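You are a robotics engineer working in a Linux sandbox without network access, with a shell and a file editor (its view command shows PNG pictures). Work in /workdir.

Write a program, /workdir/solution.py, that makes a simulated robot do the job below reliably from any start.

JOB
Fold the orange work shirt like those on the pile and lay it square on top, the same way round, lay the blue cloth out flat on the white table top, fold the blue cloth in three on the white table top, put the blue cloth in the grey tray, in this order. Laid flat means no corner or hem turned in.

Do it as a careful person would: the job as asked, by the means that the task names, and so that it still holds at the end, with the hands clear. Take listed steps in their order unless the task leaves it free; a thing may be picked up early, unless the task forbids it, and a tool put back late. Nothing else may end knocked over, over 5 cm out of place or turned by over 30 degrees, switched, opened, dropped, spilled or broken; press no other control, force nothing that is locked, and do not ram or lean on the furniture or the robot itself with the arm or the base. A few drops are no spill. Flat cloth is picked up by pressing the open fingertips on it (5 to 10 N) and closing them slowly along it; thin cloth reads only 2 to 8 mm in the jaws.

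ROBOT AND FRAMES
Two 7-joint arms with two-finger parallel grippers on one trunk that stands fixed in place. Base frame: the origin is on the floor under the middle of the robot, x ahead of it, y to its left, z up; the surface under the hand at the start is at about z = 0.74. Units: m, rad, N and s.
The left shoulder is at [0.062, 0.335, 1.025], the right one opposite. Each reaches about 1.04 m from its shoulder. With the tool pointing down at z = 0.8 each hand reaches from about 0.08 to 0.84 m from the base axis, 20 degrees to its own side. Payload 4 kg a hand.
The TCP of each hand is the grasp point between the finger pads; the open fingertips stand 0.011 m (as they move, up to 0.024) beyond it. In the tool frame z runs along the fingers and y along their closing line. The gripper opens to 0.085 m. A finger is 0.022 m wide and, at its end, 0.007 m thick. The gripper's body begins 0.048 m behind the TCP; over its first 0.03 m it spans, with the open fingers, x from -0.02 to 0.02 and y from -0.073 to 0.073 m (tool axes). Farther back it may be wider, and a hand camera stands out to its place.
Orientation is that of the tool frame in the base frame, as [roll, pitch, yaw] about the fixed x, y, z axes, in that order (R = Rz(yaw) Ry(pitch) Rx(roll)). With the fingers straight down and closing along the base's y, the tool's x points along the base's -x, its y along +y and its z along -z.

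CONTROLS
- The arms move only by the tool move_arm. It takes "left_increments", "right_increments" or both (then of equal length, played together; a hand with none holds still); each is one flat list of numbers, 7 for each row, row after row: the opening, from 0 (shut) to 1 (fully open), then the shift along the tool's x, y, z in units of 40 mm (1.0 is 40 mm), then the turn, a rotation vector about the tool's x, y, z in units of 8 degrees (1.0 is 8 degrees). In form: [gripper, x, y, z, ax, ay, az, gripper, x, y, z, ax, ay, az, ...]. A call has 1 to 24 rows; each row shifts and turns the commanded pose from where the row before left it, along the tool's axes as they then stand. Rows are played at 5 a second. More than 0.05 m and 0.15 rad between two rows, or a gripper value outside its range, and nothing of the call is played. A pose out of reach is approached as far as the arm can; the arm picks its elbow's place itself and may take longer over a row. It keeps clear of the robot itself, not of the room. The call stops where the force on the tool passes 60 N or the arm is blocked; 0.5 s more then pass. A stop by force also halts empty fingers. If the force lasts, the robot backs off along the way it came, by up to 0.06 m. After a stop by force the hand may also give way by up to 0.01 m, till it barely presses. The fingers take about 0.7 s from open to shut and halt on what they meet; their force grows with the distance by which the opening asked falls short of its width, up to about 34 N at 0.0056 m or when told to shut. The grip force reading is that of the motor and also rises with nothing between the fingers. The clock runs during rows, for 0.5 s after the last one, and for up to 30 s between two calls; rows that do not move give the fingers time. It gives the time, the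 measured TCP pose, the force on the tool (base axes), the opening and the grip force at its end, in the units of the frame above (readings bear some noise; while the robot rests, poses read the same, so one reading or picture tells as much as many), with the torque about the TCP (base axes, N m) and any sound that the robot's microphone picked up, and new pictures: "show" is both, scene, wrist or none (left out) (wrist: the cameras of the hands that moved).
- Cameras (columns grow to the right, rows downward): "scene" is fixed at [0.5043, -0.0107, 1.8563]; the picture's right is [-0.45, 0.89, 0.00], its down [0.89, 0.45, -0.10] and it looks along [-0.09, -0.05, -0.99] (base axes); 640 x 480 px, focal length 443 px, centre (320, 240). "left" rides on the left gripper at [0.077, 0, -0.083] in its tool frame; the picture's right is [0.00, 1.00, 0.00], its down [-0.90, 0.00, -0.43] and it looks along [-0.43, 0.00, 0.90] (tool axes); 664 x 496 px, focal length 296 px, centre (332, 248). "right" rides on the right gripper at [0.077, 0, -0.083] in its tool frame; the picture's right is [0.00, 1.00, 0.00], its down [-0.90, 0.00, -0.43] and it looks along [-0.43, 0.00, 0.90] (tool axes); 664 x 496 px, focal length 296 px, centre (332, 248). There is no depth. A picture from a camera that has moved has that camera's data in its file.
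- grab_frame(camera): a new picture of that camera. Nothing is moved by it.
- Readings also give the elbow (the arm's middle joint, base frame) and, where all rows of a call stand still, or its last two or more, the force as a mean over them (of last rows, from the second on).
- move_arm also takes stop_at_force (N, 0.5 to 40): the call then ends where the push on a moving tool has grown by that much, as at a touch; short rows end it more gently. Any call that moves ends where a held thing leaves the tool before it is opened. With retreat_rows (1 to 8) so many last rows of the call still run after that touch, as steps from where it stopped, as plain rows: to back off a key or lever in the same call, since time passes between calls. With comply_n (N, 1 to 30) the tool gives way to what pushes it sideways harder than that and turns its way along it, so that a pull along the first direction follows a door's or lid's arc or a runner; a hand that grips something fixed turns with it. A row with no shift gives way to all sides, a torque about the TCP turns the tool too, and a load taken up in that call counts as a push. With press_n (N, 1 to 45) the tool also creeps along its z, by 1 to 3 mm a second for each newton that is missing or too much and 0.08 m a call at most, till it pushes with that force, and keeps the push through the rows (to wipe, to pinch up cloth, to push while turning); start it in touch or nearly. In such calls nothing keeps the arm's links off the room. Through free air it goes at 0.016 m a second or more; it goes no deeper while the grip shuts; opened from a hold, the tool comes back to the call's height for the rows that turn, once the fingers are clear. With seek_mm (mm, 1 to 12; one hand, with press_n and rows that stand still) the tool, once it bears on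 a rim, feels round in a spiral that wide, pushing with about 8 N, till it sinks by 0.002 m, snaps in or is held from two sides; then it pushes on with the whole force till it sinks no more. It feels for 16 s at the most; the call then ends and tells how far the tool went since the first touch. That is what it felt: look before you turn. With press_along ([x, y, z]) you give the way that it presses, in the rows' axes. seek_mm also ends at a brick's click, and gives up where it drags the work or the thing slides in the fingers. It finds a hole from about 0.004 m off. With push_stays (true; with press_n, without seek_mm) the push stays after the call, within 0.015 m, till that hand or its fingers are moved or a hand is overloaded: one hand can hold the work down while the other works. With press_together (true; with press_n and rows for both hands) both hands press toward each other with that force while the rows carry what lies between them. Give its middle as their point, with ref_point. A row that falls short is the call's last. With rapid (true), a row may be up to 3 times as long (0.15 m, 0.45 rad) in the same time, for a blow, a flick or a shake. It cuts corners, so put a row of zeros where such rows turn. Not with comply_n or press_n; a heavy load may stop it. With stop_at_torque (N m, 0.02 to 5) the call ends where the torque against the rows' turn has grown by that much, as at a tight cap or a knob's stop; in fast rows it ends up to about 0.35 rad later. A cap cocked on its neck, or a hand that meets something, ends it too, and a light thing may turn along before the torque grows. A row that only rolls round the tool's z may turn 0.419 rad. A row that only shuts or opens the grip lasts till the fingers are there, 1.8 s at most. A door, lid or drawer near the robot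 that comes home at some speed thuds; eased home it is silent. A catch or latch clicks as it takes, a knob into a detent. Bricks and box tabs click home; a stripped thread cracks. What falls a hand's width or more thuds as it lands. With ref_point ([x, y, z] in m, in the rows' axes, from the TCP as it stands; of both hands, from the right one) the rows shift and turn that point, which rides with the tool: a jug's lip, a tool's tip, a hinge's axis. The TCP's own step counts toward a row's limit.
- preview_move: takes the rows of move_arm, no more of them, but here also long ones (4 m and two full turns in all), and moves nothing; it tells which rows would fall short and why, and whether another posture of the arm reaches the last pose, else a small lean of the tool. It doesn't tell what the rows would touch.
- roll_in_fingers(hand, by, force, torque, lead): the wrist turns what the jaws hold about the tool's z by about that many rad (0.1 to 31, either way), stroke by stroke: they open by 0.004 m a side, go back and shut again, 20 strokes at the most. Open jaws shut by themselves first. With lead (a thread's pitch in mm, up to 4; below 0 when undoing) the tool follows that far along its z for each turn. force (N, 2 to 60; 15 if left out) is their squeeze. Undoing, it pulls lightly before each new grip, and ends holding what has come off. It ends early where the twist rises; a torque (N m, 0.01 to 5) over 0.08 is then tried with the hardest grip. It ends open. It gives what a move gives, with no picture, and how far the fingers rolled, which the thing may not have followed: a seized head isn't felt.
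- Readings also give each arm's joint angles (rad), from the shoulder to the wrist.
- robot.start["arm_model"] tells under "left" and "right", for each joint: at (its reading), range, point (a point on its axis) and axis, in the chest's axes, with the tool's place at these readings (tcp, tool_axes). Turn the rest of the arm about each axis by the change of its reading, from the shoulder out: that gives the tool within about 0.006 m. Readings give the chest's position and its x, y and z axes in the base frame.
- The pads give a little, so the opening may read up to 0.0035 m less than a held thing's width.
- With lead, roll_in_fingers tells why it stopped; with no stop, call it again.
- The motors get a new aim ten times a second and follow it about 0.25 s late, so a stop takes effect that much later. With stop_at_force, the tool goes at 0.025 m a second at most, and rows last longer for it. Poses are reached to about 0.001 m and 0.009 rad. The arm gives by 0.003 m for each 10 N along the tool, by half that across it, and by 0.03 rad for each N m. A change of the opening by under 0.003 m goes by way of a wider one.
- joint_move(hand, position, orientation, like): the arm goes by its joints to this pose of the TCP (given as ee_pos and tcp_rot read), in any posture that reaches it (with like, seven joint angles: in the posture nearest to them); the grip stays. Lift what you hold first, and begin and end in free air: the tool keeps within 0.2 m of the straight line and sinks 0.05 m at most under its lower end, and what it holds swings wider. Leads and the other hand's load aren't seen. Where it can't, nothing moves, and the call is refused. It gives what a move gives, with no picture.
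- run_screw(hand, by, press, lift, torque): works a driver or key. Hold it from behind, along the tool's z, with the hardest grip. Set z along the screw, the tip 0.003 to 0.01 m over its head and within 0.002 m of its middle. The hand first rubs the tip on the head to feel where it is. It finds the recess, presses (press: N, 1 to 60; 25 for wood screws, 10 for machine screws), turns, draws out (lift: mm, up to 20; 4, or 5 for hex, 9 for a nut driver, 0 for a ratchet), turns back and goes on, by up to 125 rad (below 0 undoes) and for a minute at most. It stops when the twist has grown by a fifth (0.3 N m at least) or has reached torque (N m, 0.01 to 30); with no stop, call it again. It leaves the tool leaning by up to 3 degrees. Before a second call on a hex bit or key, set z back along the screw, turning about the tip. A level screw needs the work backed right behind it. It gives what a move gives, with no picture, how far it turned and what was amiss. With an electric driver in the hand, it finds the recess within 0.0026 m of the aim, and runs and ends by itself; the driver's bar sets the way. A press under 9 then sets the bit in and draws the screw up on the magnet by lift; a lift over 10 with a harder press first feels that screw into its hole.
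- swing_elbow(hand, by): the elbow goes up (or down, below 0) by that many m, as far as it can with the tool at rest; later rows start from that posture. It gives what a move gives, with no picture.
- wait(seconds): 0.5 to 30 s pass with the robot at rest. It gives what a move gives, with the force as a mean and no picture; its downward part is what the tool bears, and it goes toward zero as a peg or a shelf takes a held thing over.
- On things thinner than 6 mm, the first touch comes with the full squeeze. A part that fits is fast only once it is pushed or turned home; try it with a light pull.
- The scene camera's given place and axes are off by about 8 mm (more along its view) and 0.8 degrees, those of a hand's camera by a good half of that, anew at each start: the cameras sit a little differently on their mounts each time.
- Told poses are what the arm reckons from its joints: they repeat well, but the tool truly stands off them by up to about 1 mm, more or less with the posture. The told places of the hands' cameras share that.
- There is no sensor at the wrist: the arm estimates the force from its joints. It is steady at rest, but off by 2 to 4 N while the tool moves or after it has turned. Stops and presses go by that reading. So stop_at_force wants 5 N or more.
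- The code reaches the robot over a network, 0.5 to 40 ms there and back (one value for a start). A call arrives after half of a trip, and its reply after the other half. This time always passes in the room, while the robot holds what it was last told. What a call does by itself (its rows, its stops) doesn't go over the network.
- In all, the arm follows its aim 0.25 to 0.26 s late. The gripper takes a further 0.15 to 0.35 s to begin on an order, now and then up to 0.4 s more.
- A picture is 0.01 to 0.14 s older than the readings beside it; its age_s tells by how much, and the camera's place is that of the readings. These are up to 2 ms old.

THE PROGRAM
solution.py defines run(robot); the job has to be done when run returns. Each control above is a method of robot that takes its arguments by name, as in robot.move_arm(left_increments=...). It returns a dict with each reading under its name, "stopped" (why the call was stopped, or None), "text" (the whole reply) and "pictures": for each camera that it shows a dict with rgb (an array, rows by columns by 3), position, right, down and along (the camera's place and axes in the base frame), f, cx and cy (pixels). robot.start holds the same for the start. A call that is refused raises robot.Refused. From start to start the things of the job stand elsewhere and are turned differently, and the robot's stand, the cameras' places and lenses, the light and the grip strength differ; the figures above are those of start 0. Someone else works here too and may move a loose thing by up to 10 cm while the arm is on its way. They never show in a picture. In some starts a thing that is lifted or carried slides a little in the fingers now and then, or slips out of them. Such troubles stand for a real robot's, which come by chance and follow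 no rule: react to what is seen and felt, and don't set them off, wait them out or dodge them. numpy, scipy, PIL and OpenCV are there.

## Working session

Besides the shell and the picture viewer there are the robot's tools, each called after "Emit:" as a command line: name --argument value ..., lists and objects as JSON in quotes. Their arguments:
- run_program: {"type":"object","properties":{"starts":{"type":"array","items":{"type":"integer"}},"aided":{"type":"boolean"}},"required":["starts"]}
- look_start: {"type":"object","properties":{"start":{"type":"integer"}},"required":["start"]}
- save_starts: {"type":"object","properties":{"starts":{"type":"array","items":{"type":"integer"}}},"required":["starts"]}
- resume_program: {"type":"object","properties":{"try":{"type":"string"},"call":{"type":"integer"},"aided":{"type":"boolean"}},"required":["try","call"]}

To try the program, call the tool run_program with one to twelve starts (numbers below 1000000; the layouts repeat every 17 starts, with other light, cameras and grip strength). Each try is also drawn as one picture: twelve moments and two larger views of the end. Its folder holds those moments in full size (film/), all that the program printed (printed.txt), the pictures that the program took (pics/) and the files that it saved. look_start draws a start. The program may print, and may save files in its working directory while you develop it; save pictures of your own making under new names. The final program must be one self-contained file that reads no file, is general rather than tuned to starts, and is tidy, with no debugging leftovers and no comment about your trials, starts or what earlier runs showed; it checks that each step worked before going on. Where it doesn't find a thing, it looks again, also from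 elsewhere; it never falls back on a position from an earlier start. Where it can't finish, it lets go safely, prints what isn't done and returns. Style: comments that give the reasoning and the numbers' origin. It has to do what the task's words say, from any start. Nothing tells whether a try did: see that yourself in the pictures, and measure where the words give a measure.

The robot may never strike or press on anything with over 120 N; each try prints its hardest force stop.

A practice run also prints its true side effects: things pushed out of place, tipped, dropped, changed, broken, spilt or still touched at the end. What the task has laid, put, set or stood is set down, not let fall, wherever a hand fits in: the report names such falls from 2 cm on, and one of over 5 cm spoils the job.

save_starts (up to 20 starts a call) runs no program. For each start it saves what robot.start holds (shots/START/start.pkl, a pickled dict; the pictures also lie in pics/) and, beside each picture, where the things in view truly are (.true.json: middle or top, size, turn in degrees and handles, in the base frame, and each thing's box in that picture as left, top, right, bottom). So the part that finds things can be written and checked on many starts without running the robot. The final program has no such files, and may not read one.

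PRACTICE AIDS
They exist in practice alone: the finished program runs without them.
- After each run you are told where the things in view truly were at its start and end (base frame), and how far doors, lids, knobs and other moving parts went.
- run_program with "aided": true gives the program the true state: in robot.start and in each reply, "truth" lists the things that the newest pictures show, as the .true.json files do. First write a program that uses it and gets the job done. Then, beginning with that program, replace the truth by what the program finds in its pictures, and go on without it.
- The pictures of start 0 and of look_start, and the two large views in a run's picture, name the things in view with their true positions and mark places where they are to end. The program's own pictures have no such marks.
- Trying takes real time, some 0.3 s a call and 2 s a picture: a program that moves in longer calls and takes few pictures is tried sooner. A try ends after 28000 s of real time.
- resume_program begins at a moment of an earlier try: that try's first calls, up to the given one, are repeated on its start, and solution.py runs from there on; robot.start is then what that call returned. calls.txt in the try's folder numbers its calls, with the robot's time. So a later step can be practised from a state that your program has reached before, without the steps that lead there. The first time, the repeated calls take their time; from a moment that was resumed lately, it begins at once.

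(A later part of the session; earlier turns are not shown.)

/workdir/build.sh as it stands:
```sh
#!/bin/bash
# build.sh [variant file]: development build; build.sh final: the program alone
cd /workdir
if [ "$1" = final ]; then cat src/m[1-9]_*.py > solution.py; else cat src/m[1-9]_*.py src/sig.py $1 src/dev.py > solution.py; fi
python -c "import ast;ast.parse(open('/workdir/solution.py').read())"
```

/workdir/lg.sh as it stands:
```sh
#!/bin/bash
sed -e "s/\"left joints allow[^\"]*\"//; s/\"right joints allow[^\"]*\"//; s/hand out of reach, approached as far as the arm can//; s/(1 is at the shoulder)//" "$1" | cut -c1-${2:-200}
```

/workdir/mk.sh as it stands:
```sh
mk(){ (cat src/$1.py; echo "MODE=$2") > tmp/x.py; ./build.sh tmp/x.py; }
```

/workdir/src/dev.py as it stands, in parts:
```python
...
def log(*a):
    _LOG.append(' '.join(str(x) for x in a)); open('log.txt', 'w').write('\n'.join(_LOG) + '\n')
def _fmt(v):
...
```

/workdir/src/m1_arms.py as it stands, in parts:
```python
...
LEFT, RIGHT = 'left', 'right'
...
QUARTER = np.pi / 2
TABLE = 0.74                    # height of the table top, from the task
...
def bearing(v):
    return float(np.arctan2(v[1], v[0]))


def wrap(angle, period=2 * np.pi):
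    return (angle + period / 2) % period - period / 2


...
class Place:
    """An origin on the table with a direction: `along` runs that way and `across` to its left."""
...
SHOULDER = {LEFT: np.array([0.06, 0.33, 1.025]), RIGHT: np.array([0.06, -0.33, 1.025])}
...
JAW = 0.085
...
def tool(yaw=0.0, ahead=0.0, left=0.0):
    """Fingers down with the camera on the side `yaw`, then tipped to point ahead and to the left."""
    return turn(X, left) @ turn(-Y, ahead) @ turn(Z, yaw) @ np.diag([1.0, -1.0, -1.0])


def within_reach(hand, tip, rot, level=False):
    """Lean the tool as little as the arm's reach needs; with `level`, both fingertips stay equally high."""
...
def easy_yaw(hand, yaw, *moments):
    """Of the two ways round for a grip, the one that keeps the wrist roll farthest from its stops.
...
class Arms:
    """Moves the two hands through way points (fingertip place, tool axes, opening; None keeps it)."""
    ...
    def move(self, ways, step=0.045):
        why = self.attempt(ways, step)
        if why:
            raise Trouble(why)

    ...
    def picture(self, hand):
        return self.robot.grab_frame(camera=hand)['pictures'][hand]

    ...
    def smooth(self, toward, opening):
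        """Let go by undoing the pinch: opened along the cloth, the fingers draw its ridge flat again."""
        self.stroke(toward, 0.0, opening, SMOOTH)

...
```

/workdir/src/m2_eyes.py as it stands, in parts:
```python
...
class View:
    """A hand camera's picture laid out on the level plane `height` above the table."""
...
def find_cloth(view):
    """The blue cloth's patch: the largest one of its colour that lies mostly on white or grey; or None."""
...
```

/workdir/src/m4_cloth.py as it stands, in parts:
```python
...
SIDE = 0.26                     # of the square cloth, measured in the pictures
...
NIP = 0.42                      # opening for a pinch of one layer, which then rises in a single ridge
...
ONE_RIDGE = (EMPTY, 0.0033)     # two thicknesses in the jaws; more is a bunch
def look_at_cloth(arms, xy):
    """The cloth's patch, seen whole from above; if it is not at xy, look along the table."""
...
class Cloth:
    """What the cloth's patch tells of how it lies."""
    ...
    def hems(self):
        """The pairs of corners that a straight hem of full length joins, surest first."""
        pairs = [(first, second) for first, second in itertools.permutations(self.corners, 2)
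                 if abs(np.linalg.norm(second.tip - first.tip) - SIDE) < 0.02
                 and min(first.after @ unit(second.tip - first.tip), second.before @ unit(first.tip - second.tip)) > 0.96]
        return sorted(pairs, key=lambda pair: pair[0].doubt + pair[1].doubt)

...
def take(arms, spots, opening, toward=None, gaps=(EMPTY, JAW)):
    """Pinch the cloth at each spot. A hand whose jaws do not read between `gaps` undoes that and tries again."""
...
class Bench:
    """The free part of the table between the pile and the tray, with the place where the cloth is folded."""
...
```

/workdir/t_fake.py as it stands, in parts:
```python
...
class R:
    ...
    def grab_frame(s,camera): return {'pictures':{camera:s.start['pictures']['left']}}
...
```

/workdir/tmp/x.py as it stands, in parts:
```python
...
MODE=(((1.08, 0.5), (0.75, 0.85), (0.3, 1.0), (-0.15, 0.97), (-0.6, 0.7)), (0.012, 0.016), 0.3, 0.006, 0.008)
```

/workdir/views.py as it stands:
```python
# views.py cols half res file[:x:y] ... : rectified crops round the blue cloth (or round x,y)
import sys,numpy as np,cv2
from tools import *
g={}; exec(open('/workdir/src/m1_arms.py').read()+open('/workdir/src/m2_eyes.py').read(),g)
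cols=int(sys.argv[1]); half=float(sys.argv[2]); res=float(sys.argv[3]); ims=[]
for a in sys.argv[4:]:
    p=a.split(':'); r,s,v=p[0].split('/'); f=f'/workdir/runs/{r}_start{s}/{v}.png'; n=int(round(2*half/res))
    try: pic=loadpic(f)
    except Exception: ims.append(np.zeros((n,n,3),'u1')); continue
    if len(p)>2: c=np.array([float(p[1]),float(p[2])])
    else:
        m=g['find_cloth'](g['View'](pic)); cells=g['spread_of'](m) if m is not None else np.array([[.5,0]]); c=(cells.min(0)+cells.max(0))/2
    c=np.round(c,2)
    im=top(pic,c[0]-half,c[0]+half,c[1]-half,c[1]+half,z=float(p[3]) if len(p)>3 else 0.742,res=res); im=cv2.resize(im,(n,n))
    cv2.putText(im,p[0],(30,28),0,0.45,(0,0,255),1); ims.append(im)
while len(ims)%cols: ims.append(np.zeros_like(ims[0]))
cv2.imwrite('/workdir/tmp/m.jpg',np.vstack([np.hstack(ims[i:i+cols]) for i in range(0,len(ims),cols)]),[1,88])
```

```bash
cd /workdir; cat > brief.sh <<'E'
#!/bin/bash
# brief.sh RUN: short logs of all its starts
for d in /workdir/runs/$1_*; do echo "== $(basename $d)"; ./lg.sh $d/log.txt 400 | grep -v "find_tray\|^  v[0-9]* [lr] *$\|ways_round\|locate\|holds" | awk '/^  v[0-9]+ /{t=$0; sub(/^  v[0-9]+ [lr] /,"",t); sub(/ *tray.*/,"",t); sub(/ *$/,"",t); if(t==last)next; last=t} {print}' | sed -e 's/look_at_cloth ([^)]*) -> //; s/CLOTH own//; s/ -> None//' | cut -c1-${2:-150}; done
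E
chmod +x brief.sh; ./brief.sh 061
```

```text
== 061_start39
  stroke 0.70>0.00 r[0.605, -0.144, 0.743] gap 6.9 4.1s
  v01 l [[0.287,0.282],[0.334,0.205],[0.346,0.084],[0.502,0.187]] top0.794 open0.43
[41s c13] Cloth(P(0.385,0.216,26.0) sh 0.421 size 0.178 0.218 dent 0.058 miss 0.054 [1.3, 1.0] False)
[54s c17] wipe l [[0.36, 0.11], [0.3, 0.03], [0.33, -0.06], [0.42, -0.08], [0.51, -0.03], [0.6, 0.02]]
  v04 r [[0.264,0.041],[0.386,-0.003],[0.629,0.018],[0.469,0.204]] top0.769 open0.77 
[61s c21] Cloth(P(0.441,0.036,40.1) sh 0.784 size 0.259 0.264 dent 0.006 miss 0.097 [1.4, 1.9, 0.8] False)
[68s c24] wipe l [[0.6, 0.02], [0.67, 0.03]]
  v06 l [[0.328,0.009],[0.452,-0.021],[0.701,0.022],[0.507,0.2]] top0.768 open0.79
[71s c26] Cloth(P(0.509,0.024,-43.6) sh 0.807 size 0.262 0.267 dent 0.009 miss 0.102 [1.2, 1.8, 0.7] False)
[77s c29] wipe l [[0.35, 0.02], [0.25, -0.0]]
  v07 l [[0.234,-0.014],[0.378,-0.033],[0.609,0.026],[0.405,0.187]] top0.77 open0.82
[80s c31] Cloth(P(0.418,0.012,-39.2) sh 0.827 size 0.265 0.267 dent 0.011 miss 0.099 [1.7, 0.9, 1.2] False)
  stroke 0.42>0.00 l[0.383, 0.133, 0.743] gap 8.4 r[0.286, 0.022, 0.742] gap 1.5 3.3s
  stroke 0.00>0.42 l[0.356, 0.029, 0.742] gap 36.0 r[0.357, -0.149, 0.741] gap 36.0 3.3s
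[98s c36] hang_by_hem ((C(0.403,0.190,0.9),C(0.233,-0.009,1.2)))
  v08 r [[0.336,-0.191],[0.546,-0.128],[0.509,0.014],[0.35,0.068]] top0.768 open0.82 
[102s c38] Cloth(P(0.457,-0.061,1.9) sh 0.857 size 0.264 0.258 dent 0.017 miss 0.047 [0.8, 1.9] False)
[112s c42] wipe l [[0.35, 0.04], [0.32, 0.14], [0.3, 0.21]]
  v09 l [[0.22,-0.024],[0.453,-0.046],[0.46,0.078],[0.297,0.231]] top0.762 open0.85
[115s c44] Cloth(P(0.381,0.074,-15.3) sh 0.867 size 0.264 0.262 dent 0.008 miss 0.053 [0.8, 2.6, 1.4] False)
[122s c47] wipe l [[0.49, 0.1], [0.58, 0.14], [0.63, 0.16]]
  v10 l [[0.36,0.024],[0.583,0.017],[0.604,0.139],[0.431,0.271]] top0.77 open0.82 
[125s c49] Cloth(P(0.515,0.124,-12.3) sh 0.839 size 0.253 0.262 dent 0.016 miss 0.046 [1.0, 2.2] False)
  stroke 0.42>0.00 l[0.443, 0.239, 0.743] gap 1.5 3.9s
  stroke 0.00>0.42 l[0.406, 0.066, 0.742] gap 35.7 4.5s
[147s c54] hang_by_point ()
  v11 r [[0.455,-0.037],[0.515,-0.101,0.751],[0.472,0.021,0.758],[0.384,0.063]] top0.776 open0.45 tray[0.642,0.294]-1.0
[150s c56] Cloth(P(0.472,-0.049,10.6) sh 0.473 size 0.160 0.260 dent 0.010 miss 0.057 [1.4] False)
[163s c60] wipe r [[0.4, 0.05], [0.31, 0.05], [0.26, -0.03], [0.32, -0.11], [0.4, -0.16], [0.49, -0.22], [0.53, -0.24]]
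  v12 r [[0.463,-0.12],[0.442,-0.01],[0.414,-0.127],[0.548,-0.263]] top0.775 open0.55 
[167s c62] Cloth(P(0.453,-0.126,1.2) sh 0.577 size 0.188 0.280 dent 0.015 miss 0.073 [2.3, 2.6] False)
[178s c66] wipe l [[0.53, -0.04], [0.62, 0.0], [0.68, 0.08], [0.72, 0.14]]
  v13 r [[0.668,0.062],[0.626,0.155],[0.526,-0.044],[0.774,-0.076]] top0.766 open0.71 
[182s c68] Cloth(P(0.674,0.046,-16.0) sh 0.753 size 0.265 0.245 dent 0.006 miss 0.074 [1.0, 1.4] False)
[190s c71] wipe r [[0.54, -0.04], [0.45, -0.08], [0.36, -0.12], [0.32, -0.14]]
  v14 r [[0.53,0.009],[0.417,0.055],[0.302,-0.15],[0.556,-0.198]] top0.759 open0.81 
[192s c73] Cloth(P(0.459,-0.067,-19.2) sh 0.849 size 0.268 0.255 dent 0.015 miss 0.044 [0.7, 1.2, 1.8] False)
[198s c76] wipe r [[0.32, -0.14], [0.25, -0.17]]
  v15 r [[0.468,-0.022],[0.353,0.024],[0.238,-0.181],[0.492,-0.228]] top0.759 open0.81 
[201s c78] Cloth(P(0.394,-0.097,-18.4) sh 0.850 size 0.268 0.255 dent 0.015 miss 0.041 [0.7, 1.2, 2.0] False)
[212s c82] wipe l [[0.5, -0.03], [0.58, 0.03], [0.6, 0.04]]
  v16 r [[0.574,0.044],[0.453,0.084],[0.344,-0.116],[0.591,-0.157]] top0.761 open0.81 
[216s c84] Cloth(P(0.497,-0.031,-18.8) sh 0.842 size 0.268 0.245 dent 0.016 miss 0.036 [0.8, 1.2, 1.9] False)
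  stroke 0.42>0.00 r[0.373, -0.1, 0.743] gap 2.1 4.1s
  stroke 0.00>0.42 r[0.346, -0.127, 0.741] gap 36.0 3.7s
[236s c89] hang_by_point ()
  v17 r [[0.574,-0.091,0.759],[0.5,-0.037],[0.32,-0.142,0.744],[0.516,-0.04]] top0.793 open0.31 
[239s c91] Cloth(P(0.436,-0.062,14.8) sh 0.296 size 0.274 0.130 dent 0.048 miss 0.046 [1.3, 2.6, 3.0, 0.6] False)
[255s c95] wipe r [[0.56, -0.08], [0.61, -0.16], [0.58, -0.25], [0.49, -0.26], [0.42, -0.2], [0.35, -0.13], [0.28, -0.05], [0.26, -0.04]]
  v18 r [[0.244,-0.022,0.758],[0.419,-0.148],[0.497,0.042,0.746],[0.401,-0.121]] top0.788 open0.41 
[260s c99] Cloth(P(0.385,-0.083,15.0) sh 0.403 size 0.269 0.185 dent 0.069 miss 0.075 [2.6, 1.3, 2.3] False)
[273s c103] wipe r [[0.42, -0.15], [0.51, -0.2], [0.6, -0.17], [0.61, -0.08], [0.55, -0.01], [0.48, 0.06], [0.42, 0.12]]
  v20 r [[0.646,0.013,0.757],[0.434,0.115],[0.314,-0.004],[0.513,-0.102]] top0.761 open0.76 
[280s c107] Cloth(P(0.474,-0.004,-30.8) sh 0.787 size 0.225 0.278 dent 0.010 miss 0.030 [2.2, 0.5] False)
[289s c111] wipe l [[0.62, 0.01], [0.72, 0.03]]
  v22 r [[0.744,0.033,0.756],[0.528,0.128],[0.39,-0.03],[0.6,-0.087]] top0.759 open0.78 
[293s c113] Cloth(P(0.567,-0.000,-31.4) sh 0.816 size 0.247 0.270 dent 0.011 miss 0.045 [0.7] False)
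[303s c117] wipe l [[0.72, 0.03], [0.79, 0.04]]
  v23 l [[0.813,0.046,0.756],[0.598,0.142],[0.456,-0.036,0.748],[0.666,-0.074]] top0.76 open0.8 
[306s c119] Cloth(P(0.636,0.015,-30.9) sh 0.816 size 0.259 0.268 dent 0.014 miss 0.058 [0.6] False)
  stroke 0.42>0.00 r[0.49, -0.016, 0.743] gap 5.1 9.7s
  stroke 0.00>0.42 r[0.336, -0.106, 0.741] gap 36.3 3.4s
[334s c125] hang_by_point ()
  v24 r [[0.589,0.049,0.758],[0.441,-0.084],[0.3,-0.111],[0.521,-0.093]] top0.797 open0.36 
[337s c127] Cloth(P(0.462,-0.054,40.3) sh 0.358 size 0.321 0.138 dent 0.021 miss 0.051 [1.0] False)
[348s c131] wipe l [[0.57, 0.04], [0.65, 0.09], [0.67, 0.1]]
  v25 l [[0.69,0.113,0.761],[0.51,-0.021],[0.373,-0.01],[0.573,-0.078]] top0.789 open0.42
[351s c133] Cloth(P(0.559,0.006,24.8) sh 0.411 size 0.335 0.159 dent 0.025 miss 0.064 [2.9, 2.0] False)
[369s c138] wipe r [[0.61, -0.04], [0.65, -0.13], [0.6, -0.21], [0.51, -0.21], [0.45, -0.14], [0.39, -0.05], [0.33, 0.03]]
  v26 r [[0.312,-0.148,0.756],[0.543,-0.071],[0.572,0.026],[0.355,0.069]] top0.772 open0.67 
[373s c142] Cloth(P(0.427,-0.050,-3.4) sh 0.698 size 0.220 0.268 dent 0.022 miss 0.061 [0.9, 2.7] False)
[380s c145] wipe r [[0.32, -0.13], [0.26, -0.21], [0.25, -0.24]]
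  v28 r [[0.24,-0.248,0.755],[0.471,-0.153],[0.5,-0.018],[0.269,-0.001,0.752]] top0.767 open0.75 
[383s c147] Cloth(P(0.358,-0.133,-2.0) sh 0.776 size 0.253 0.262 dent 0.023 miss 0.077 [1.2, 1.1] False)
[395s c151] wipe l [[0.27, -0.02], [0.25, 0.07], [0.25, 0.17], [0.26, 0.22]]
  v29 l [[0.158,0.02,0.754],[0.394,-0.03],[0.464,0.114],[0.263,0.248,0.751]] top0.758 open0.86
[399s c153] Cloth(P(0.316,0.099,-19.5) sh 0.874 size 0.257 0.264 dent 0.023 miss 0.024 [1.3, 1.6, 0.9] False)
[406s c156] wipe l [[0.45, 0.14], [0.52, 0.17]]
  v30 l [[0.215,0.051,0.755],[0.454,-0.003],[0.531,0.143],[0.329,0.272,0.75]] top0.76 open0.86
[409s c158] Cloth(P(0.377,0.124,-20.3) sh 0.876 size 0.252 0.265 dent 0.026 miss 0.025 [0.5, 1.1, 0.7] False)
[416s c161] wipe l [[0.33, 0.25], [0.33, 0.35], [0.32, 0.4]]
real 574
== 061_start49
  stroke 0.70>0.00 r[0.603, -0.092, 0.743] gap 7.6 4.2s
  v01 l [[0.387,0.282],[0.434,0.205],[0.446,0.084],[0.542,0.184,0.787]] top0.794 open0.39
[39s c13] Cloth(P(0.482,0.205,25.8) sh 0.398 size 0.165 0.219 dent 0.058 miss 0.044 [1.0] False)
[53s c17] wipe r [[0.46, 0.1], [0.41, 0.02], [0.43, -0.07], [0.51, -0.13], [0.6, -0.19], [0.64, -0.21]]
  v04 r [[0.358,-0.009],[0.45,-0.08],[0.653,-0.228],[0.614,0.032]] top0.774 open0.75 
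[57s c19] Cloth(P(0.505,-0.105,8.1) sh 0.715 size 0.255 0.263 dent 0.005 miss 0.120 [1.7, 1.6, 1.3] False)
[66s c23] wipe l [[0.38, -0.02], [0.29, 0.03]]
  v05 r [[0.272,0.037],[0.397,-0.047],[0.592,-0.165],[0.53,0.085]] top0.778 open0.78 
[72s c27] Cloth(P(0.429,-0.056,12.8) sh 0.751 size 0.261 0.262 dent 0.010 miss 0.120 [1.5, 1.7, 1.6] False)
[79s c30] wipe r [[0.57, -0.14], [0.64, -0.21], [0.66, -0.22]]
  v07 r [[0.369,-0.033],[0.474,-0.109],[0.684,-0.244],[0.624,0.012]] top0.774 open0.77 
[82s c32] Cloth(P(0.526,-0.131,11.6) sh 0.740 size 0.259 0.262 dent 0.008 miss 0.118 [1.2, 1.5, 0.9] False)
  stroke 0.42>0.00 l[0.57, -0.015, 0.743] gap 2.3 r[0.433, -0.039, 0.742] gap 2.8 3.4s
  stroke 0.00>0.42 l[0.403, -0.036, 0.742] gap 36.3 r[0.406, -0.207, 0.741] gap 37.3 3.3s
[100s c37] hang_by_hem ((C(0.620,0.014,1.5),C(0.373,-0.031,0.9)))
  v08 r [[0.376,-0.246],[0.57,-0.24],[0.607,0.004],[0.387,-0.004]] top0.772 open0.86 
[104s c39] Cloth(P(0.505,-0.121,-1.4) sh 0.826 size 0.255 0.242 dent 0.013 miss 0.023 [1.1, 2.0, 1.3, 1.1] False)
[113s c43] wipe l [[0.41, -0.02], [0.34, 0.05], [0.32, 0.07]]
  v09 r [[0.291,-0.174],[0.55,-0.185],[0.567,0.076],[0.302,0.088]] top0.744 open1.0 
[118s c47] Cloth(P(0.427,-0.045,-2.6) sh 0.981 size 0.260 0.260 dent 0.004 miss 0.010 [1.3, 1.5, 1.8, 1.9] True)
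  stroke 0.42>0.00 l[0.462, 0.071, 0.743] gap 6.9 r[0.452, -0.162, 0.743] gap 5.5 3.3s
  stroke 0.00>0.42 l[0.477, 0.071, 0.742] gap 36.1 r[0.467, -0.163, 0.741] gap 36.1 4.0s
  stroke 0.48>0.00 l[0.461, 0.073, 0.743] gap 5.5 r[0.449, -0.163, 0.743] gap 6.4 3.5s
  stroke 0.00>0.48 l[0.478, 0.072, 0.741] gap 41.6 r[0.465, -0.165, 0.741] gap 40.7 3.5s
  stroke 0.38>0.00 l[0.463, 0.072, 0.743] gap 2.3 r[0.454, -0.163, 0.743] gap 2.3 3.1s
  stroke 0.00>0.22 l[0.304, 0.084, 0.748] gap 18.4 r[0.291, -0.162, 0.744] gap 18.4 2.5s
[150s c57] fold_in_three ()
  v11 r [[0.294,-0.169],[0.361,-0.176,0.747],[0.375,0.087,0.747],[0.309,0.087]] top0.754 open0.38 
[155s c61] Cloth(P(0.335,-0.039,-3.2) sh 0.353 size 0.263 0.092 dent 0.004 miss 0.004 [1.2, 1.1, 1.1, 1.3] False)
[159s c63] loading_spot (P(0.632,0.278,90.0)) -> [0.632, 0.278, 0.74]
  stroke 0.90>0.00 l[0.34, 0.055, 0.744] gap 8.5 r[0.33, -0.133, 0.743] gap 8.5 13.1s
  v14 l [[0.626,0.157,0.84],[0.638,0.145,0.849],[0.64,0.404,0.859],[0.633,0.403,0.853]] top0.889 open0.14 
  v15 r [[0.626,0.157,0.84],[0.638,0.145,0.85],[0.64,0.404,0.859],[0.633,0.403,0.853]] top0.889 open0.14 
  stroke 0.00>0.90 l[0.632, 0.373, 0.737] gap 77.3 7.5s
  stroke 0.00>0.90 r[0.635, 0.181, 0.738] gap 77.3 6.5s
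[198s c71] put_in_tray (P(0.335,-0.039,86.8),P(0.632,0.278,90.0))
  v16 l [[0.634,0.148,0.745],[0.66,0.136,0.754],[0.659,0.398,0.748],[0.636,0.392,0.745]] top0.763 open0.38 
[203s c73] Cloth(P(0.634,0.260,0.0) sh 0.387 size 0.099 0.277 dent 0.006 miss 0.009 [1.1, 1.6, 1.1, 1.3] False)
real 347
== 061_start53
  stroke 0.70>0.00 r[0.603, -0.193, 0.744] gap 6.5 4.2s
  v01 l [[0.287,0.232],[0.334,0.155],[0.346,0.034],[0.502,0.137]] top0.794 open0.43
[41s c13] Cloth(P(0.385,0.159,25.1) sh 0.421 size 0.179 0.218 dent 0.059 miss 0.054 [2.9, 1.2, 0.9] False)
[53s c17] wipe l [[0.47, 0.14], [0.56, 0.09], [0.56, -0.0], [0.48, -0.06], [0.4, -0.12], [0.34, -0.16]]
  v04 r [[0.572,-0.143],[0.517,0.112],[0.264,0.064],[0.311,-0.187]] top0.751 open0.98 
[57s c19] Cloth(P(0.420,-0.040,11.3) sh 1.035 size 0.267 0.267 dent 0.007 miss 0.009 [1.2, 1.1, 1.4, 1.0] False)
[63s c22] wipe r [[0.55, -0.13], [0.62, -0.17]]
  v05 r [[0.632,-0.18],[0.569,0.077],[0.316,0.025],[0.37,-0.23]] top0.747 open1.0 
[66s c24] Cloth(P(0.476,-0.077,12.5) sh 1.054 size 0.269 0.270 dent 0.003 miss 0.010 [1.1, 1.1, 1.5, 1.1] True)
  stroke 0.42>0.00 l[0.481, 0.048, 0.743] gap 2.3 r[0.535, -0.19, 0.743] gap 3.1 3.4s
  stroke 0.00>0.22 l[0.319, 0.018, 0.745] gap 18.5 r[0.374, -0.231, 0.745] gap 19.2 2.5s
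[80s c28] fold_in_three ()
  v06 r [[0.445,-0.224,0.747],[0.387,0.032,0.748],[0.321,0.021],[0.376,-0.231]] top0.752 open0.39 
[84s c30] Cloth(P(0.384,-0.100,12.9) sh 0.404 size 0.100 0.275 dent 0.002 miss 0.004 [1.1, 1.2, 0.9, 1.1] False)
[86s c32] loading_spot (P(0.588,0.444,6.0)) -> [0.512, 0.344, 0.74]
[100s c40] slide_tray (P(0.588,0.444,6.0),[0.512, 0.344, 0.74]) -> P(0.516,0.345,5.0)
[104s c42] Cloth(P(0.386,-0.099,12.5) sh 0.396 size 0.098 0.275 dent 0.002 miss 0.005 [1.4, 1.2, 0.9, 1.0] False)
  !c44 ['stopped in row 9 (right hand): the held thing left the tool; the commanded pose is now the measured one'] [ 0.367 -0.009  0.762] [ 0.408 -0.1
  v10 l [[0.386,0.325,0.842],[0.635,0.345,0.863],[0.643,0.37,0.854],[0.415,0.349,0.83]] top0.889 open0.16 
  v11 r [[0.386,0.325,0.842],[0.635,0.345,0.863],[0.643,0.37,0.854],[0.415,0.348,0.83]] top0.889 open0.16 
  stroke 0.00>0.90 l[0.612, 0.353, 0.737] gap 78.0 6.4s
  stroke 0.00>0.90 r[0.419, 0.338, 0.74] gap 77.5 5.1s
[145s c51] put_in_tray (P(0.386,-0.099,102.5),P(0.516,0.345,5.0))
  v12 l [[0.38,0.308,0.747],[0.639,0.328,0.752],[0.634,0.399,0.745],[0.394,0.384,0.745]] top0.763 open0.36 
[150s c53] Cloth(P(0.506,0.347,5.1) sh 0.374 size 0.273 0.096 dent 0.001 miss 0.010 [1.2, 1.5, 2.0] False)
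  v15 l [[0.45,0.409,0.747],[0.708,0.423,0.752],[0.706,0.493,0.745],[0.465,0.484,0.745]] top0.763 open0.36 tray[0.589,0.443]-175.0
[167s c66] slide_tray (P(0.516,0.345,5.0),[0.588, 0.444, 0.74]) -> P(0.583,0.440,3.0)
real 292
== 061_start61
  stroke 0.70>0.00 r[0.604, -0.242, 0.743] gap 6.0 4.2s
  v01 l [[0.287,0.232],[0.334,0.155],[0.346,0.034],[0.442,0.134,0.787]] top0.794 open0.39 tray[0.53,0.23]-90.0
[40s c13] Cloth(P(0.385,0.161,25.6) sh 0.418 size 0.169 0.224 dent 0.060 miss 0.045 [1.5, 2.9] False)
[55s c18] wipe r [[0.36, 0.05], [0.31, -0.03], [0.33, -0.12], [0.43, -0.16], [0.52, -0.19], [0.62, -0.22]]
  v04 r [[0.296,-0.094],[0.403,-0.144],[0.637,-0.232],[0.534,0.008]] top0.775 open0.76 
[58s c20] Cloth(P(0.468,-0.156,23.2) sh 0.755 size 0.259 0.269 dent 0.005 miss 0.121 [1.2, 1.5, 1.2] False)
[64s c23] wipe r [[0.32, -0.1], [0.25, -0.08]]
  v05 r [[0.226,-0.077],[0.357,-0.131],[0.579,-0.202],[0.465,0.03]] top0.776 open0.78 
[67s c25] Cloth(P(0.405,-0.137,24.8) sh 0.777 size 0.266 0.264 dent 0.008 miss 0.119 [1.2, 1.6, 1.4] False)
[74s c28] wipe r [[0.56, -0.19], [0.65, -0.24], [0.69, -0.27]]
  v06 r [[0.359,-0.133],[0.467,-0.194],[0.704,-0.28],[0.601,-0.038]] top0.774 open0.76 
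[77s c30] Cloth(P(0.534,-0.203,21.6) sh 0.769 size 0.266 0.265 dent 0.005 miss 0.117 [0.9, 1.4, 1.3] False)
  stroke 0.42>0.00 l[0.61, -0.099, 0.743] gap 4.8 r[0.669, -0.235, 0.743] gap 8.1 3.3s
  !c33 ['stopped in row 5 (right hand): the held thing left the tool; the commanded pose is now the measured one'] [ 0.587 -0.112  0.846] [ 0.646 -0.2
  v07 r [[0.38,-0.112],[0.471,-0.197],[0.708,-0.235],[0.576,-0.068]] top0.771 open0.64 
[97s c38] Cloth(P(0.548,-0.183,11.2) sh 0.650 size 0.294 0.208 dent 0.014 miss 0.075 [1.4, 1.6, 1.4] False)
[104s c41] wipe r [[0.4, -0.12], [0.31, -0.09], [0.26, -0.08]]
  v08 r [[0.238,-0.076],[0.349,-0.154],[0.582,-0.217],[0.484,0.015]] top0.77 open0.79 
[106s c43] Cloth(P(0.413,-0.146,21.3) sh 0.799 size 0.267 0.259 dent 0.007 miss 0.101 [1.2, 1.3, 1.0] False)
[113s c46] wipe r [[0.56, -0.21], [0.65, -0.25], [0.69, -0.27]]
  v09 r [[0.369,-0.14],[0.473,-0.219],[0.716,-0.279],[0.609,-0.042]] top0.769 open0.79 
[116s c48] Cloth(P(0.546,-0.209,23.7) sh 0.804 size 0.263 0.266 dent 0.008 miss 0.102 [1.4, 1.2, 1.2] False)
[125s c52] wipe l [[0.6, -0.07], [0.62, 0.01]]
  v10 r [[0.387,-0.069],[0.483,-0.217],[0.732,-0.216],[0.63,0.027]] top0.76 open0.93 
[129s c54] Cloth(P(0.563,-0.143,22.3) sh 0.944 size 0.264 0.265 dent 0.006 miss 0.045 [1.4, 1.1, 1.4, 1.0] False)
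[136s c57] wipe r [[0.48, -0.24], [0.42, -0.32], [0.41, -0.34]]
  v11 r [[0.32,-0.161],[0.411,-0.317],[0.66,-0.319],[0.568,-0.073]] top0.757 open0.94 
[140s c61] Cloth(P(0.494,-0.241,20.4) sh 0.954 size 0.265 0.265 dent 0.003 miss 0.041 [1.3, 1.6, 1.5, 0.9] False)
[146s c64] wipe r [[0.41, -0.34], [0.36, -0.42], [0.35, -0.44]]
  v13 r [[0.252,-0.265],[0.347,-0.421],[0.595,-0.416],[0.498,-0.172]] top0.757 open0.94 
[150s c68] Cloth(P(0.427,-0.341,21.7) sh 0.959 size 0.265 0.266 dent 0.003 miss 0.040 [1.6, 1.5, 1.3, 1.1] False)
[158s c71] wipe r [[0.49, -0.19], [0.52, -0.1], [0.55, -0.03]]
  v15 r [[0.311,-0.11],[0.419,-0.35],[0.66,-0.249],[0.555,-0.008]] top0.745 open1.0 
[161s c73] Cloth(P(0.489,-0.181,23.4) sh 1.019 size 0.266 0.266 dent 0.002 miss 0.010 [1.4, 1.3, 1.2, 1.3] True)
  stroke 0.42>0.00 l[0.471, -0.058, 0.743] gap 2.4 r[0.566, -0.278, 0.742] gap 3.6 3.3s
  stroke 0.00>0.42 r[0.58, -0.272, 0.741] gap 36.3 3.3s
  stroke 0.48>0.00 r[0.563, -0.276, 0.742] gap 5.1 3.5s
  stroke 0.00>0.48 r[0.579, -0.27, 0.741] gap 41.7 3.5s
  stroke 0.38>0.00 r[0.567, -0.275, 0.742] gap 2.4 3.1s
  stroke 0.00>0.22 l[0.319, -0.117, 0.745] gap 18.3 r[0.417, -0.347, 0.744] gap 18.3 2.6s
[193s c83] fold_in_three ()
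  v16 r [[0.322,-0.115],[0.428,-0.353],[0.474,-0.342,0.745],[0.388,-0.094,0.744]] top0.757 open0.4 
[197s c85] Cloth(P(0.410,-0.225,22.9) sh 0.388 size 0.100 0.272 dent 0.003 miss 0.009 [1.5, 1.0, 0.7, 1.0] False)
[200s c87] loading_spot (P(0.538,0.233,90.0)) -> [0.538, 0.233, 0.74]
  stroke 0.90>0.00 l[0.373, -0.14, 0.745] gap 6.9 r[0.449, -0.312, 0.744] gap 6.0 14.7s
  v18 l [[0.528,0.367,0.823],[0.539,0.111,0.835],[0.543,0.101,0.874],[0.544,0.362,0.86]] top0.889 open0.16 
  v19 r [[0.527,0.367,0.823],[0.539,0.111,0.836],[0.543,0.101,0.874],[0.544,0.362,0.859]] top0.889 open0.16 
  stroke 0.00>0.90 l[0.538, 0.328, 0.739] gap 76.5 r[0.538, 0.137, 0.736] gap 78.0 5.4s
[232s c94] put_in_tray (P(0.410,-0.225,112.9),P(0.538,0.233,90.0))
  v20 l [[0.545,0.359,0.745],[0.487,0.111,0.745],[0.545,0.095,0.747],[0.572,0.354,0.751]] top0.777 open0.34 
[237s c96] Cloth(P(0.541,0.236,-9.4) sh 0.363 size 0.283 0.102 dent 0.003 miss 0.015 [1.4, 1.8, 2.2, 2.0] False)
real 379
```

```bash
cd /workdir && python views.py 5 0.2 0.00125 061/39/v04 061/39/v07 061/39/v08 061/39/v09 061/39/v10 061/39/v14 061/39/v29 061/49/v08 061/61/v07 061/61/v10 061/61/v13 061/49/v16 061/53/v12 061/61/v20 061/61/v16
```

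```text
(no output)
```

View /workdir/tmp/m.jpg

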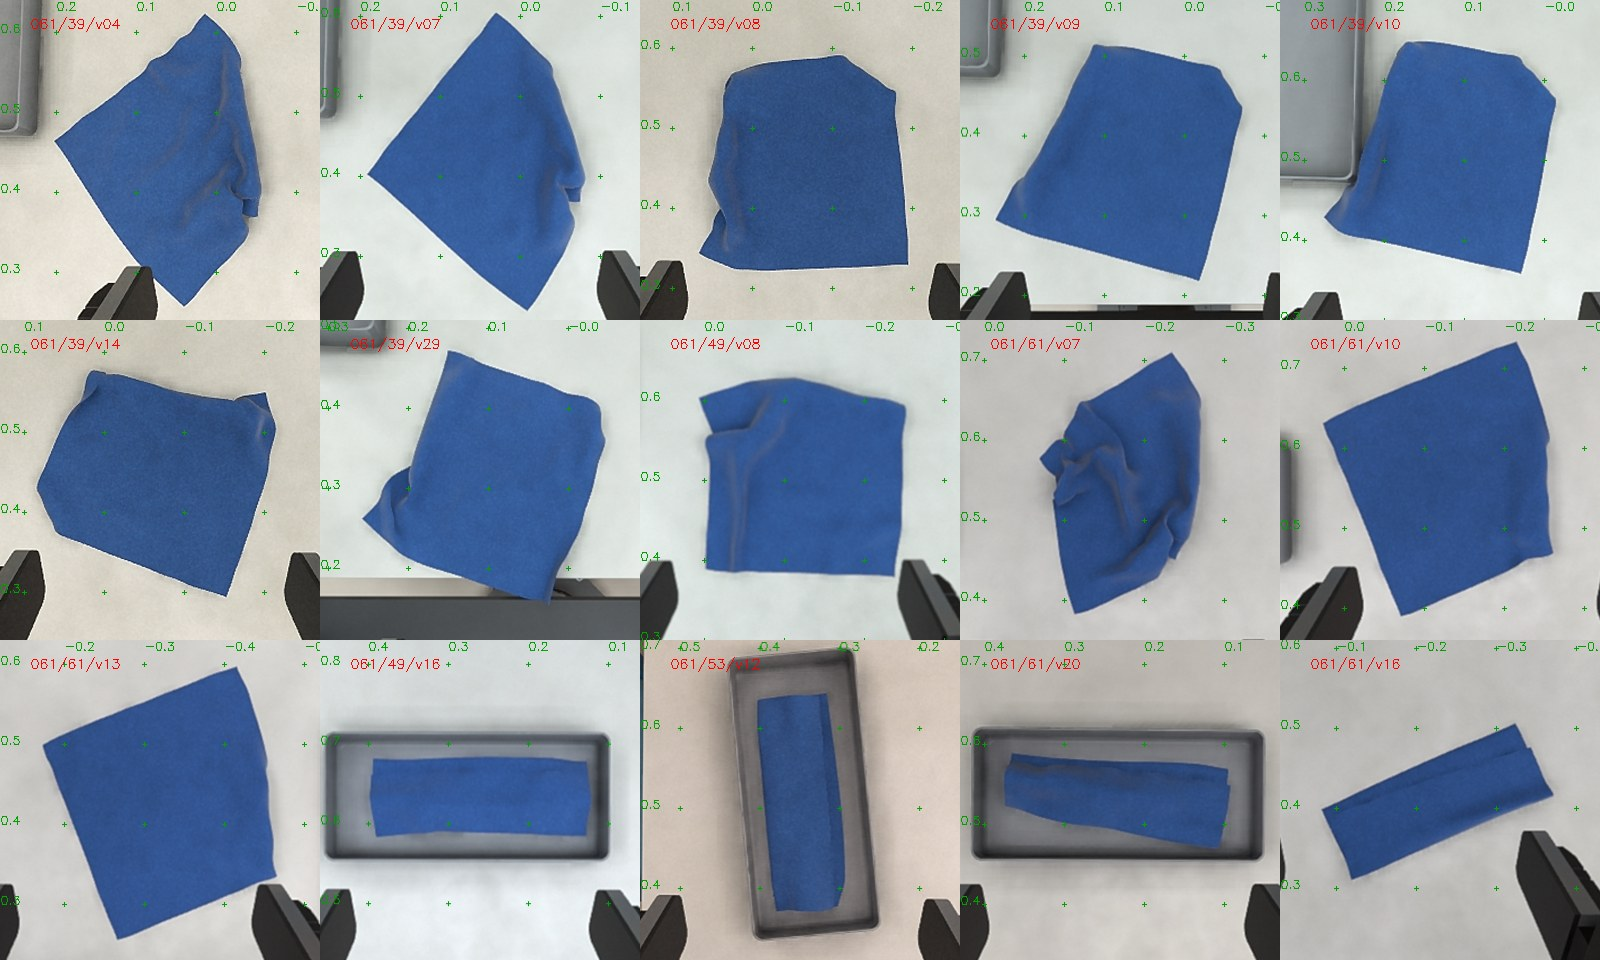

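```bash
cd /workdir && cat > src/x14.py <<'E'
def peek(arms, tag):
    r = arms.robot._r.grab_frame(camera='scene')
    for x in r.get('truth') or []:
        if x['name'] == 'blue cloth':
            c = np.array(x['own_corners'])
            log('   ', tag, ' '.join(f"({p[0]*1000:.0f},{p[1]*1000:.0f},{(p[2]-TABLE)*1000:.0f})" for p in c), x['lies_open'], 'hands', [(1000*(arms.tip(h)-TABLE*Z)).astype(int).tolist() for h in (LEFT, RIGHT)])
def hang_x(arms, hem, bench, inset, deep, lay, taut):
    first, second = hem
    line = Place((first.tip + second.tip) / 2, bearing(second.tip - first.tip))
    half = np.linalg.norm(second.tip - first.tip) / 2 - inset
    side = min((1, -1), key=lambda side: np.linalg.norm(line.at(side * half) - SHOULDER[LEFT])
               + np.linalg.norm(line.at(-side * half) - SHOULDER[RIGHT]))
    ends = {LEFT: side * half, RIGHT: -side * half}
    goal = Place(bench.middle + side * SIDE / 2 * X, side * QUARTER)
    by = wrap(goal.yaw - line.yaw)
    yaws = {hand: easy_yaw(hand, line.yaw + QUARTER, (line.at(along), 0), (goal.at(along), by)) - line.yaw
            for hand, along in ends.items()}
    def grip(hand, place, across, height):
        tip = place.at(ends[hand], across, height)
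        return tip, within_reach(hand, tip, tool(place.yaw + yaws[hand]), level=True)
    def inward(place):
        return {hand: -np.sign(along) * place.along for hand, along in ends.items()}
    take(arms, {hand: grip(hand, line, deep, 0) for hand in ends}, NIP, inward(line), ONE_RIDGE)
    peek(arms, 'pinched')
    ends = {hand: along - np.sign(along) * (NIP * JAW / 2 - taut) for hand, along in ends.items()}
    high = SIDE + 0.04
    turning = [(Place(line.origin + s * (goal.origin - line.origin), line.yaw + s * by), 0.1 + s * (lay[0][0] - 0.1), high)
               for s in (0, 0.33, 0.67, 1)]
    go = lambda way: arms.move({hand: [(*grip(hand, *at), None) for at in way] for hand in ends}, step=0.03)
    go(turning[:1]); peek(arms, 'up')
    go(turning[1:]); peek(arms, 'turned')
    for at in lay:
        go([(goal, *at)]); peek(arms, 'lay')
    arms.smooth(inward(goal), NIP)
    peek(arms, 'released')
def experiment(robot):
    _A['cloth'] = True
    arms = Arms(robot)
    h = max(SHOULDER, key=lambda h: arms.tip(h)[2])
    cloth = Cloth(find_cloth(View(arms.picture(h)))); log(_fmt(cloth))
    bench = Bench(Place((0.233, -0.636), 0), Place((0.64, 0.294), 0))
    hang_x(arms, cloth.hems()[MODE[0]], bench, *MODE[1:])
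    look_at_cloth(arms, bench.middle)
E
. ./mk.sh; mk x14 "(0, 0.03, 0.01, ((0.32, 0.255), (0.24, 0.225), (0.14, 0.16), (0.06, 0.07), (0.01, 0.008)), 0.003)"
```

```text
(no output)
```

Emit:
resume_program --try "061_start39" --call 31 --aided true

```text
start 39: the program ran to its end; ended at 106 s after 22 calls; force stops 0; side effects: none; picture: runs/062_start39/film.png
truly, at the start (base frame, m): orange work shirt middle [0.595, -0.2, 0.742], its own corners (two of the hem, then the upper outer ends) [[0.228, 0.049, 0.742], [0.228, -0.449, 0.742], [0.777, -0.562, 0.741], [0.777, 0.162, 0.741]], the middle of its top edge [0.909, -0.2, 0.742], 100% lying open; blue cloth middle [0.369, 0.207, 0.753], its own corners [[0.287, 0.282, 0.742], [0.334, 0.205, 0.741], [0.346, 0.084, 0.741], [0.502, 0.187, 0.741]], 43% lying open; white table top top [0.58, -0.2, 0.74], turned -90.0 degrees; wash tray top [0.64, 0.294, 0.744], turned -1.0 degrees; grey tray middle [0.64, 0.294, 0.757], turned -1.0 degrees
truly, at the end (base frame, m): orange work shirt middle [0.776, -0.731, 0.773], its own corners (two of the hem, then the upper outer ends) [[0.722, -0.502, 0.749], [0.597, -0.589, 0.748], [0.776, -0.654, 0.741], [0.785, -0.623, 0.741]], the middle of its top edge [0.877, -0.773, 0.742], 18% lying open; blue cloth middle [0.467, -0.061, 0.743], its own corners [[0.341, -0.195, 0.741], [0.567, -0.184, 0.742], [0.603, 0.068, 0.741], [0.342, 0.07, 0.741]], 91% lying open; white table top top [0.58, -0.2, 0.74], turned -90.0 degrees; wash tray top [0.64, 0.294, 0.744], turned -1.0 degrees; grey tray middle [0.64, 0.294, 0.757], turned -1.0 degrees
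```

```bash
cd /workdir && ./lg.sh $(ls -d runs/* | tail -1)/log.txt 230; python views.py 2 0.2 0.001 062/39/v01 062/39/v02
```

```text
  v01 l CLOTH own[[0.234,-0.014],[0.378,-0.033],[0.609,0.026],[0.405,0.187]] top0.77 open0.82
Cloth(P(0.418,0.012,-39.2) sh 0.826 size 0.265 0.266 dent 0.011 miss 0.099 [1.3, 1.8, 0.8] False)
  stroke 0.42>0.00 l[0.382, 0.148, 0.743] gap 1.5 r[0.272, 0.022, 0.742] gap 2.4 3.3s
    pinched (256,13,0) (378,-33,1) (608,37,1) (387,163,1) 0.76 hands [[381, 147, 2], [271, 21, 2]]
    up (328,-42,280) (353,-63,91) (495,81,51) (441,96,279) 0.24 hands [[449, 89, 296], [339, -40, 296]]
    turned (649,-151,281) (686,-151,91) (687,59,65) (652,52,297) 0.23 hands [[657, 27, 301], [655, -144, 298]]
    lay (650,-153,239) (682,-166,50) (689,54,16) (650,51,252) 0.21 hands [[655, 25, 254], [656, -145, 256]]
    lay (569,-153,207) (580,-135,21) (656,57,1) (570,52,222) 0.26 hands [[575, 25, 224], [576, -146, 224]]
    lay (469,-153,144) (593,-178,2) (638,60,1) (472,52,157) 0.53 hands [[475, 26, 161], [475, -145, 161]]
    lay (390,-152,52) (588,-180,2) (637,61,1) (393,52,61) 0.76 hands [[395, 26, 70], [396, -145, 70]]
    lay (341,-161,1) (572,-181,2) (607,71,1) (345,55,1) 0.87 hands [[346, 25, 8], [345, -146, 8]]
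  stroke 0.00>0.42 l[0.346, 0.043, 0.742] gap 35.7 r[0.345, -0.163, 0.742] gap 35.7 3.4s
    released (340,-196,1) (567,-184,2) (603,68,1) (343,70,0) 0.9 hands [[346, 43, 1], [345, -163, 1]]
  v02 r CLOTH own[[0.341,-0.195],[0.567,-0.184],[0.603,0.068],[0.342,0.07]] top0.768 open0.91 tray[0.64,0.294]-1.0
[106s c13] look_at_cloth ([0.466, -0.06, 0.74]) -> Cloth(P(0.463,-0.067,-0.7) sh 0.939 size 0.265 0.268 dent 0.026 miss 0.035 [1.1, 1.4, 1.5, 0.5] False)
real 45
```

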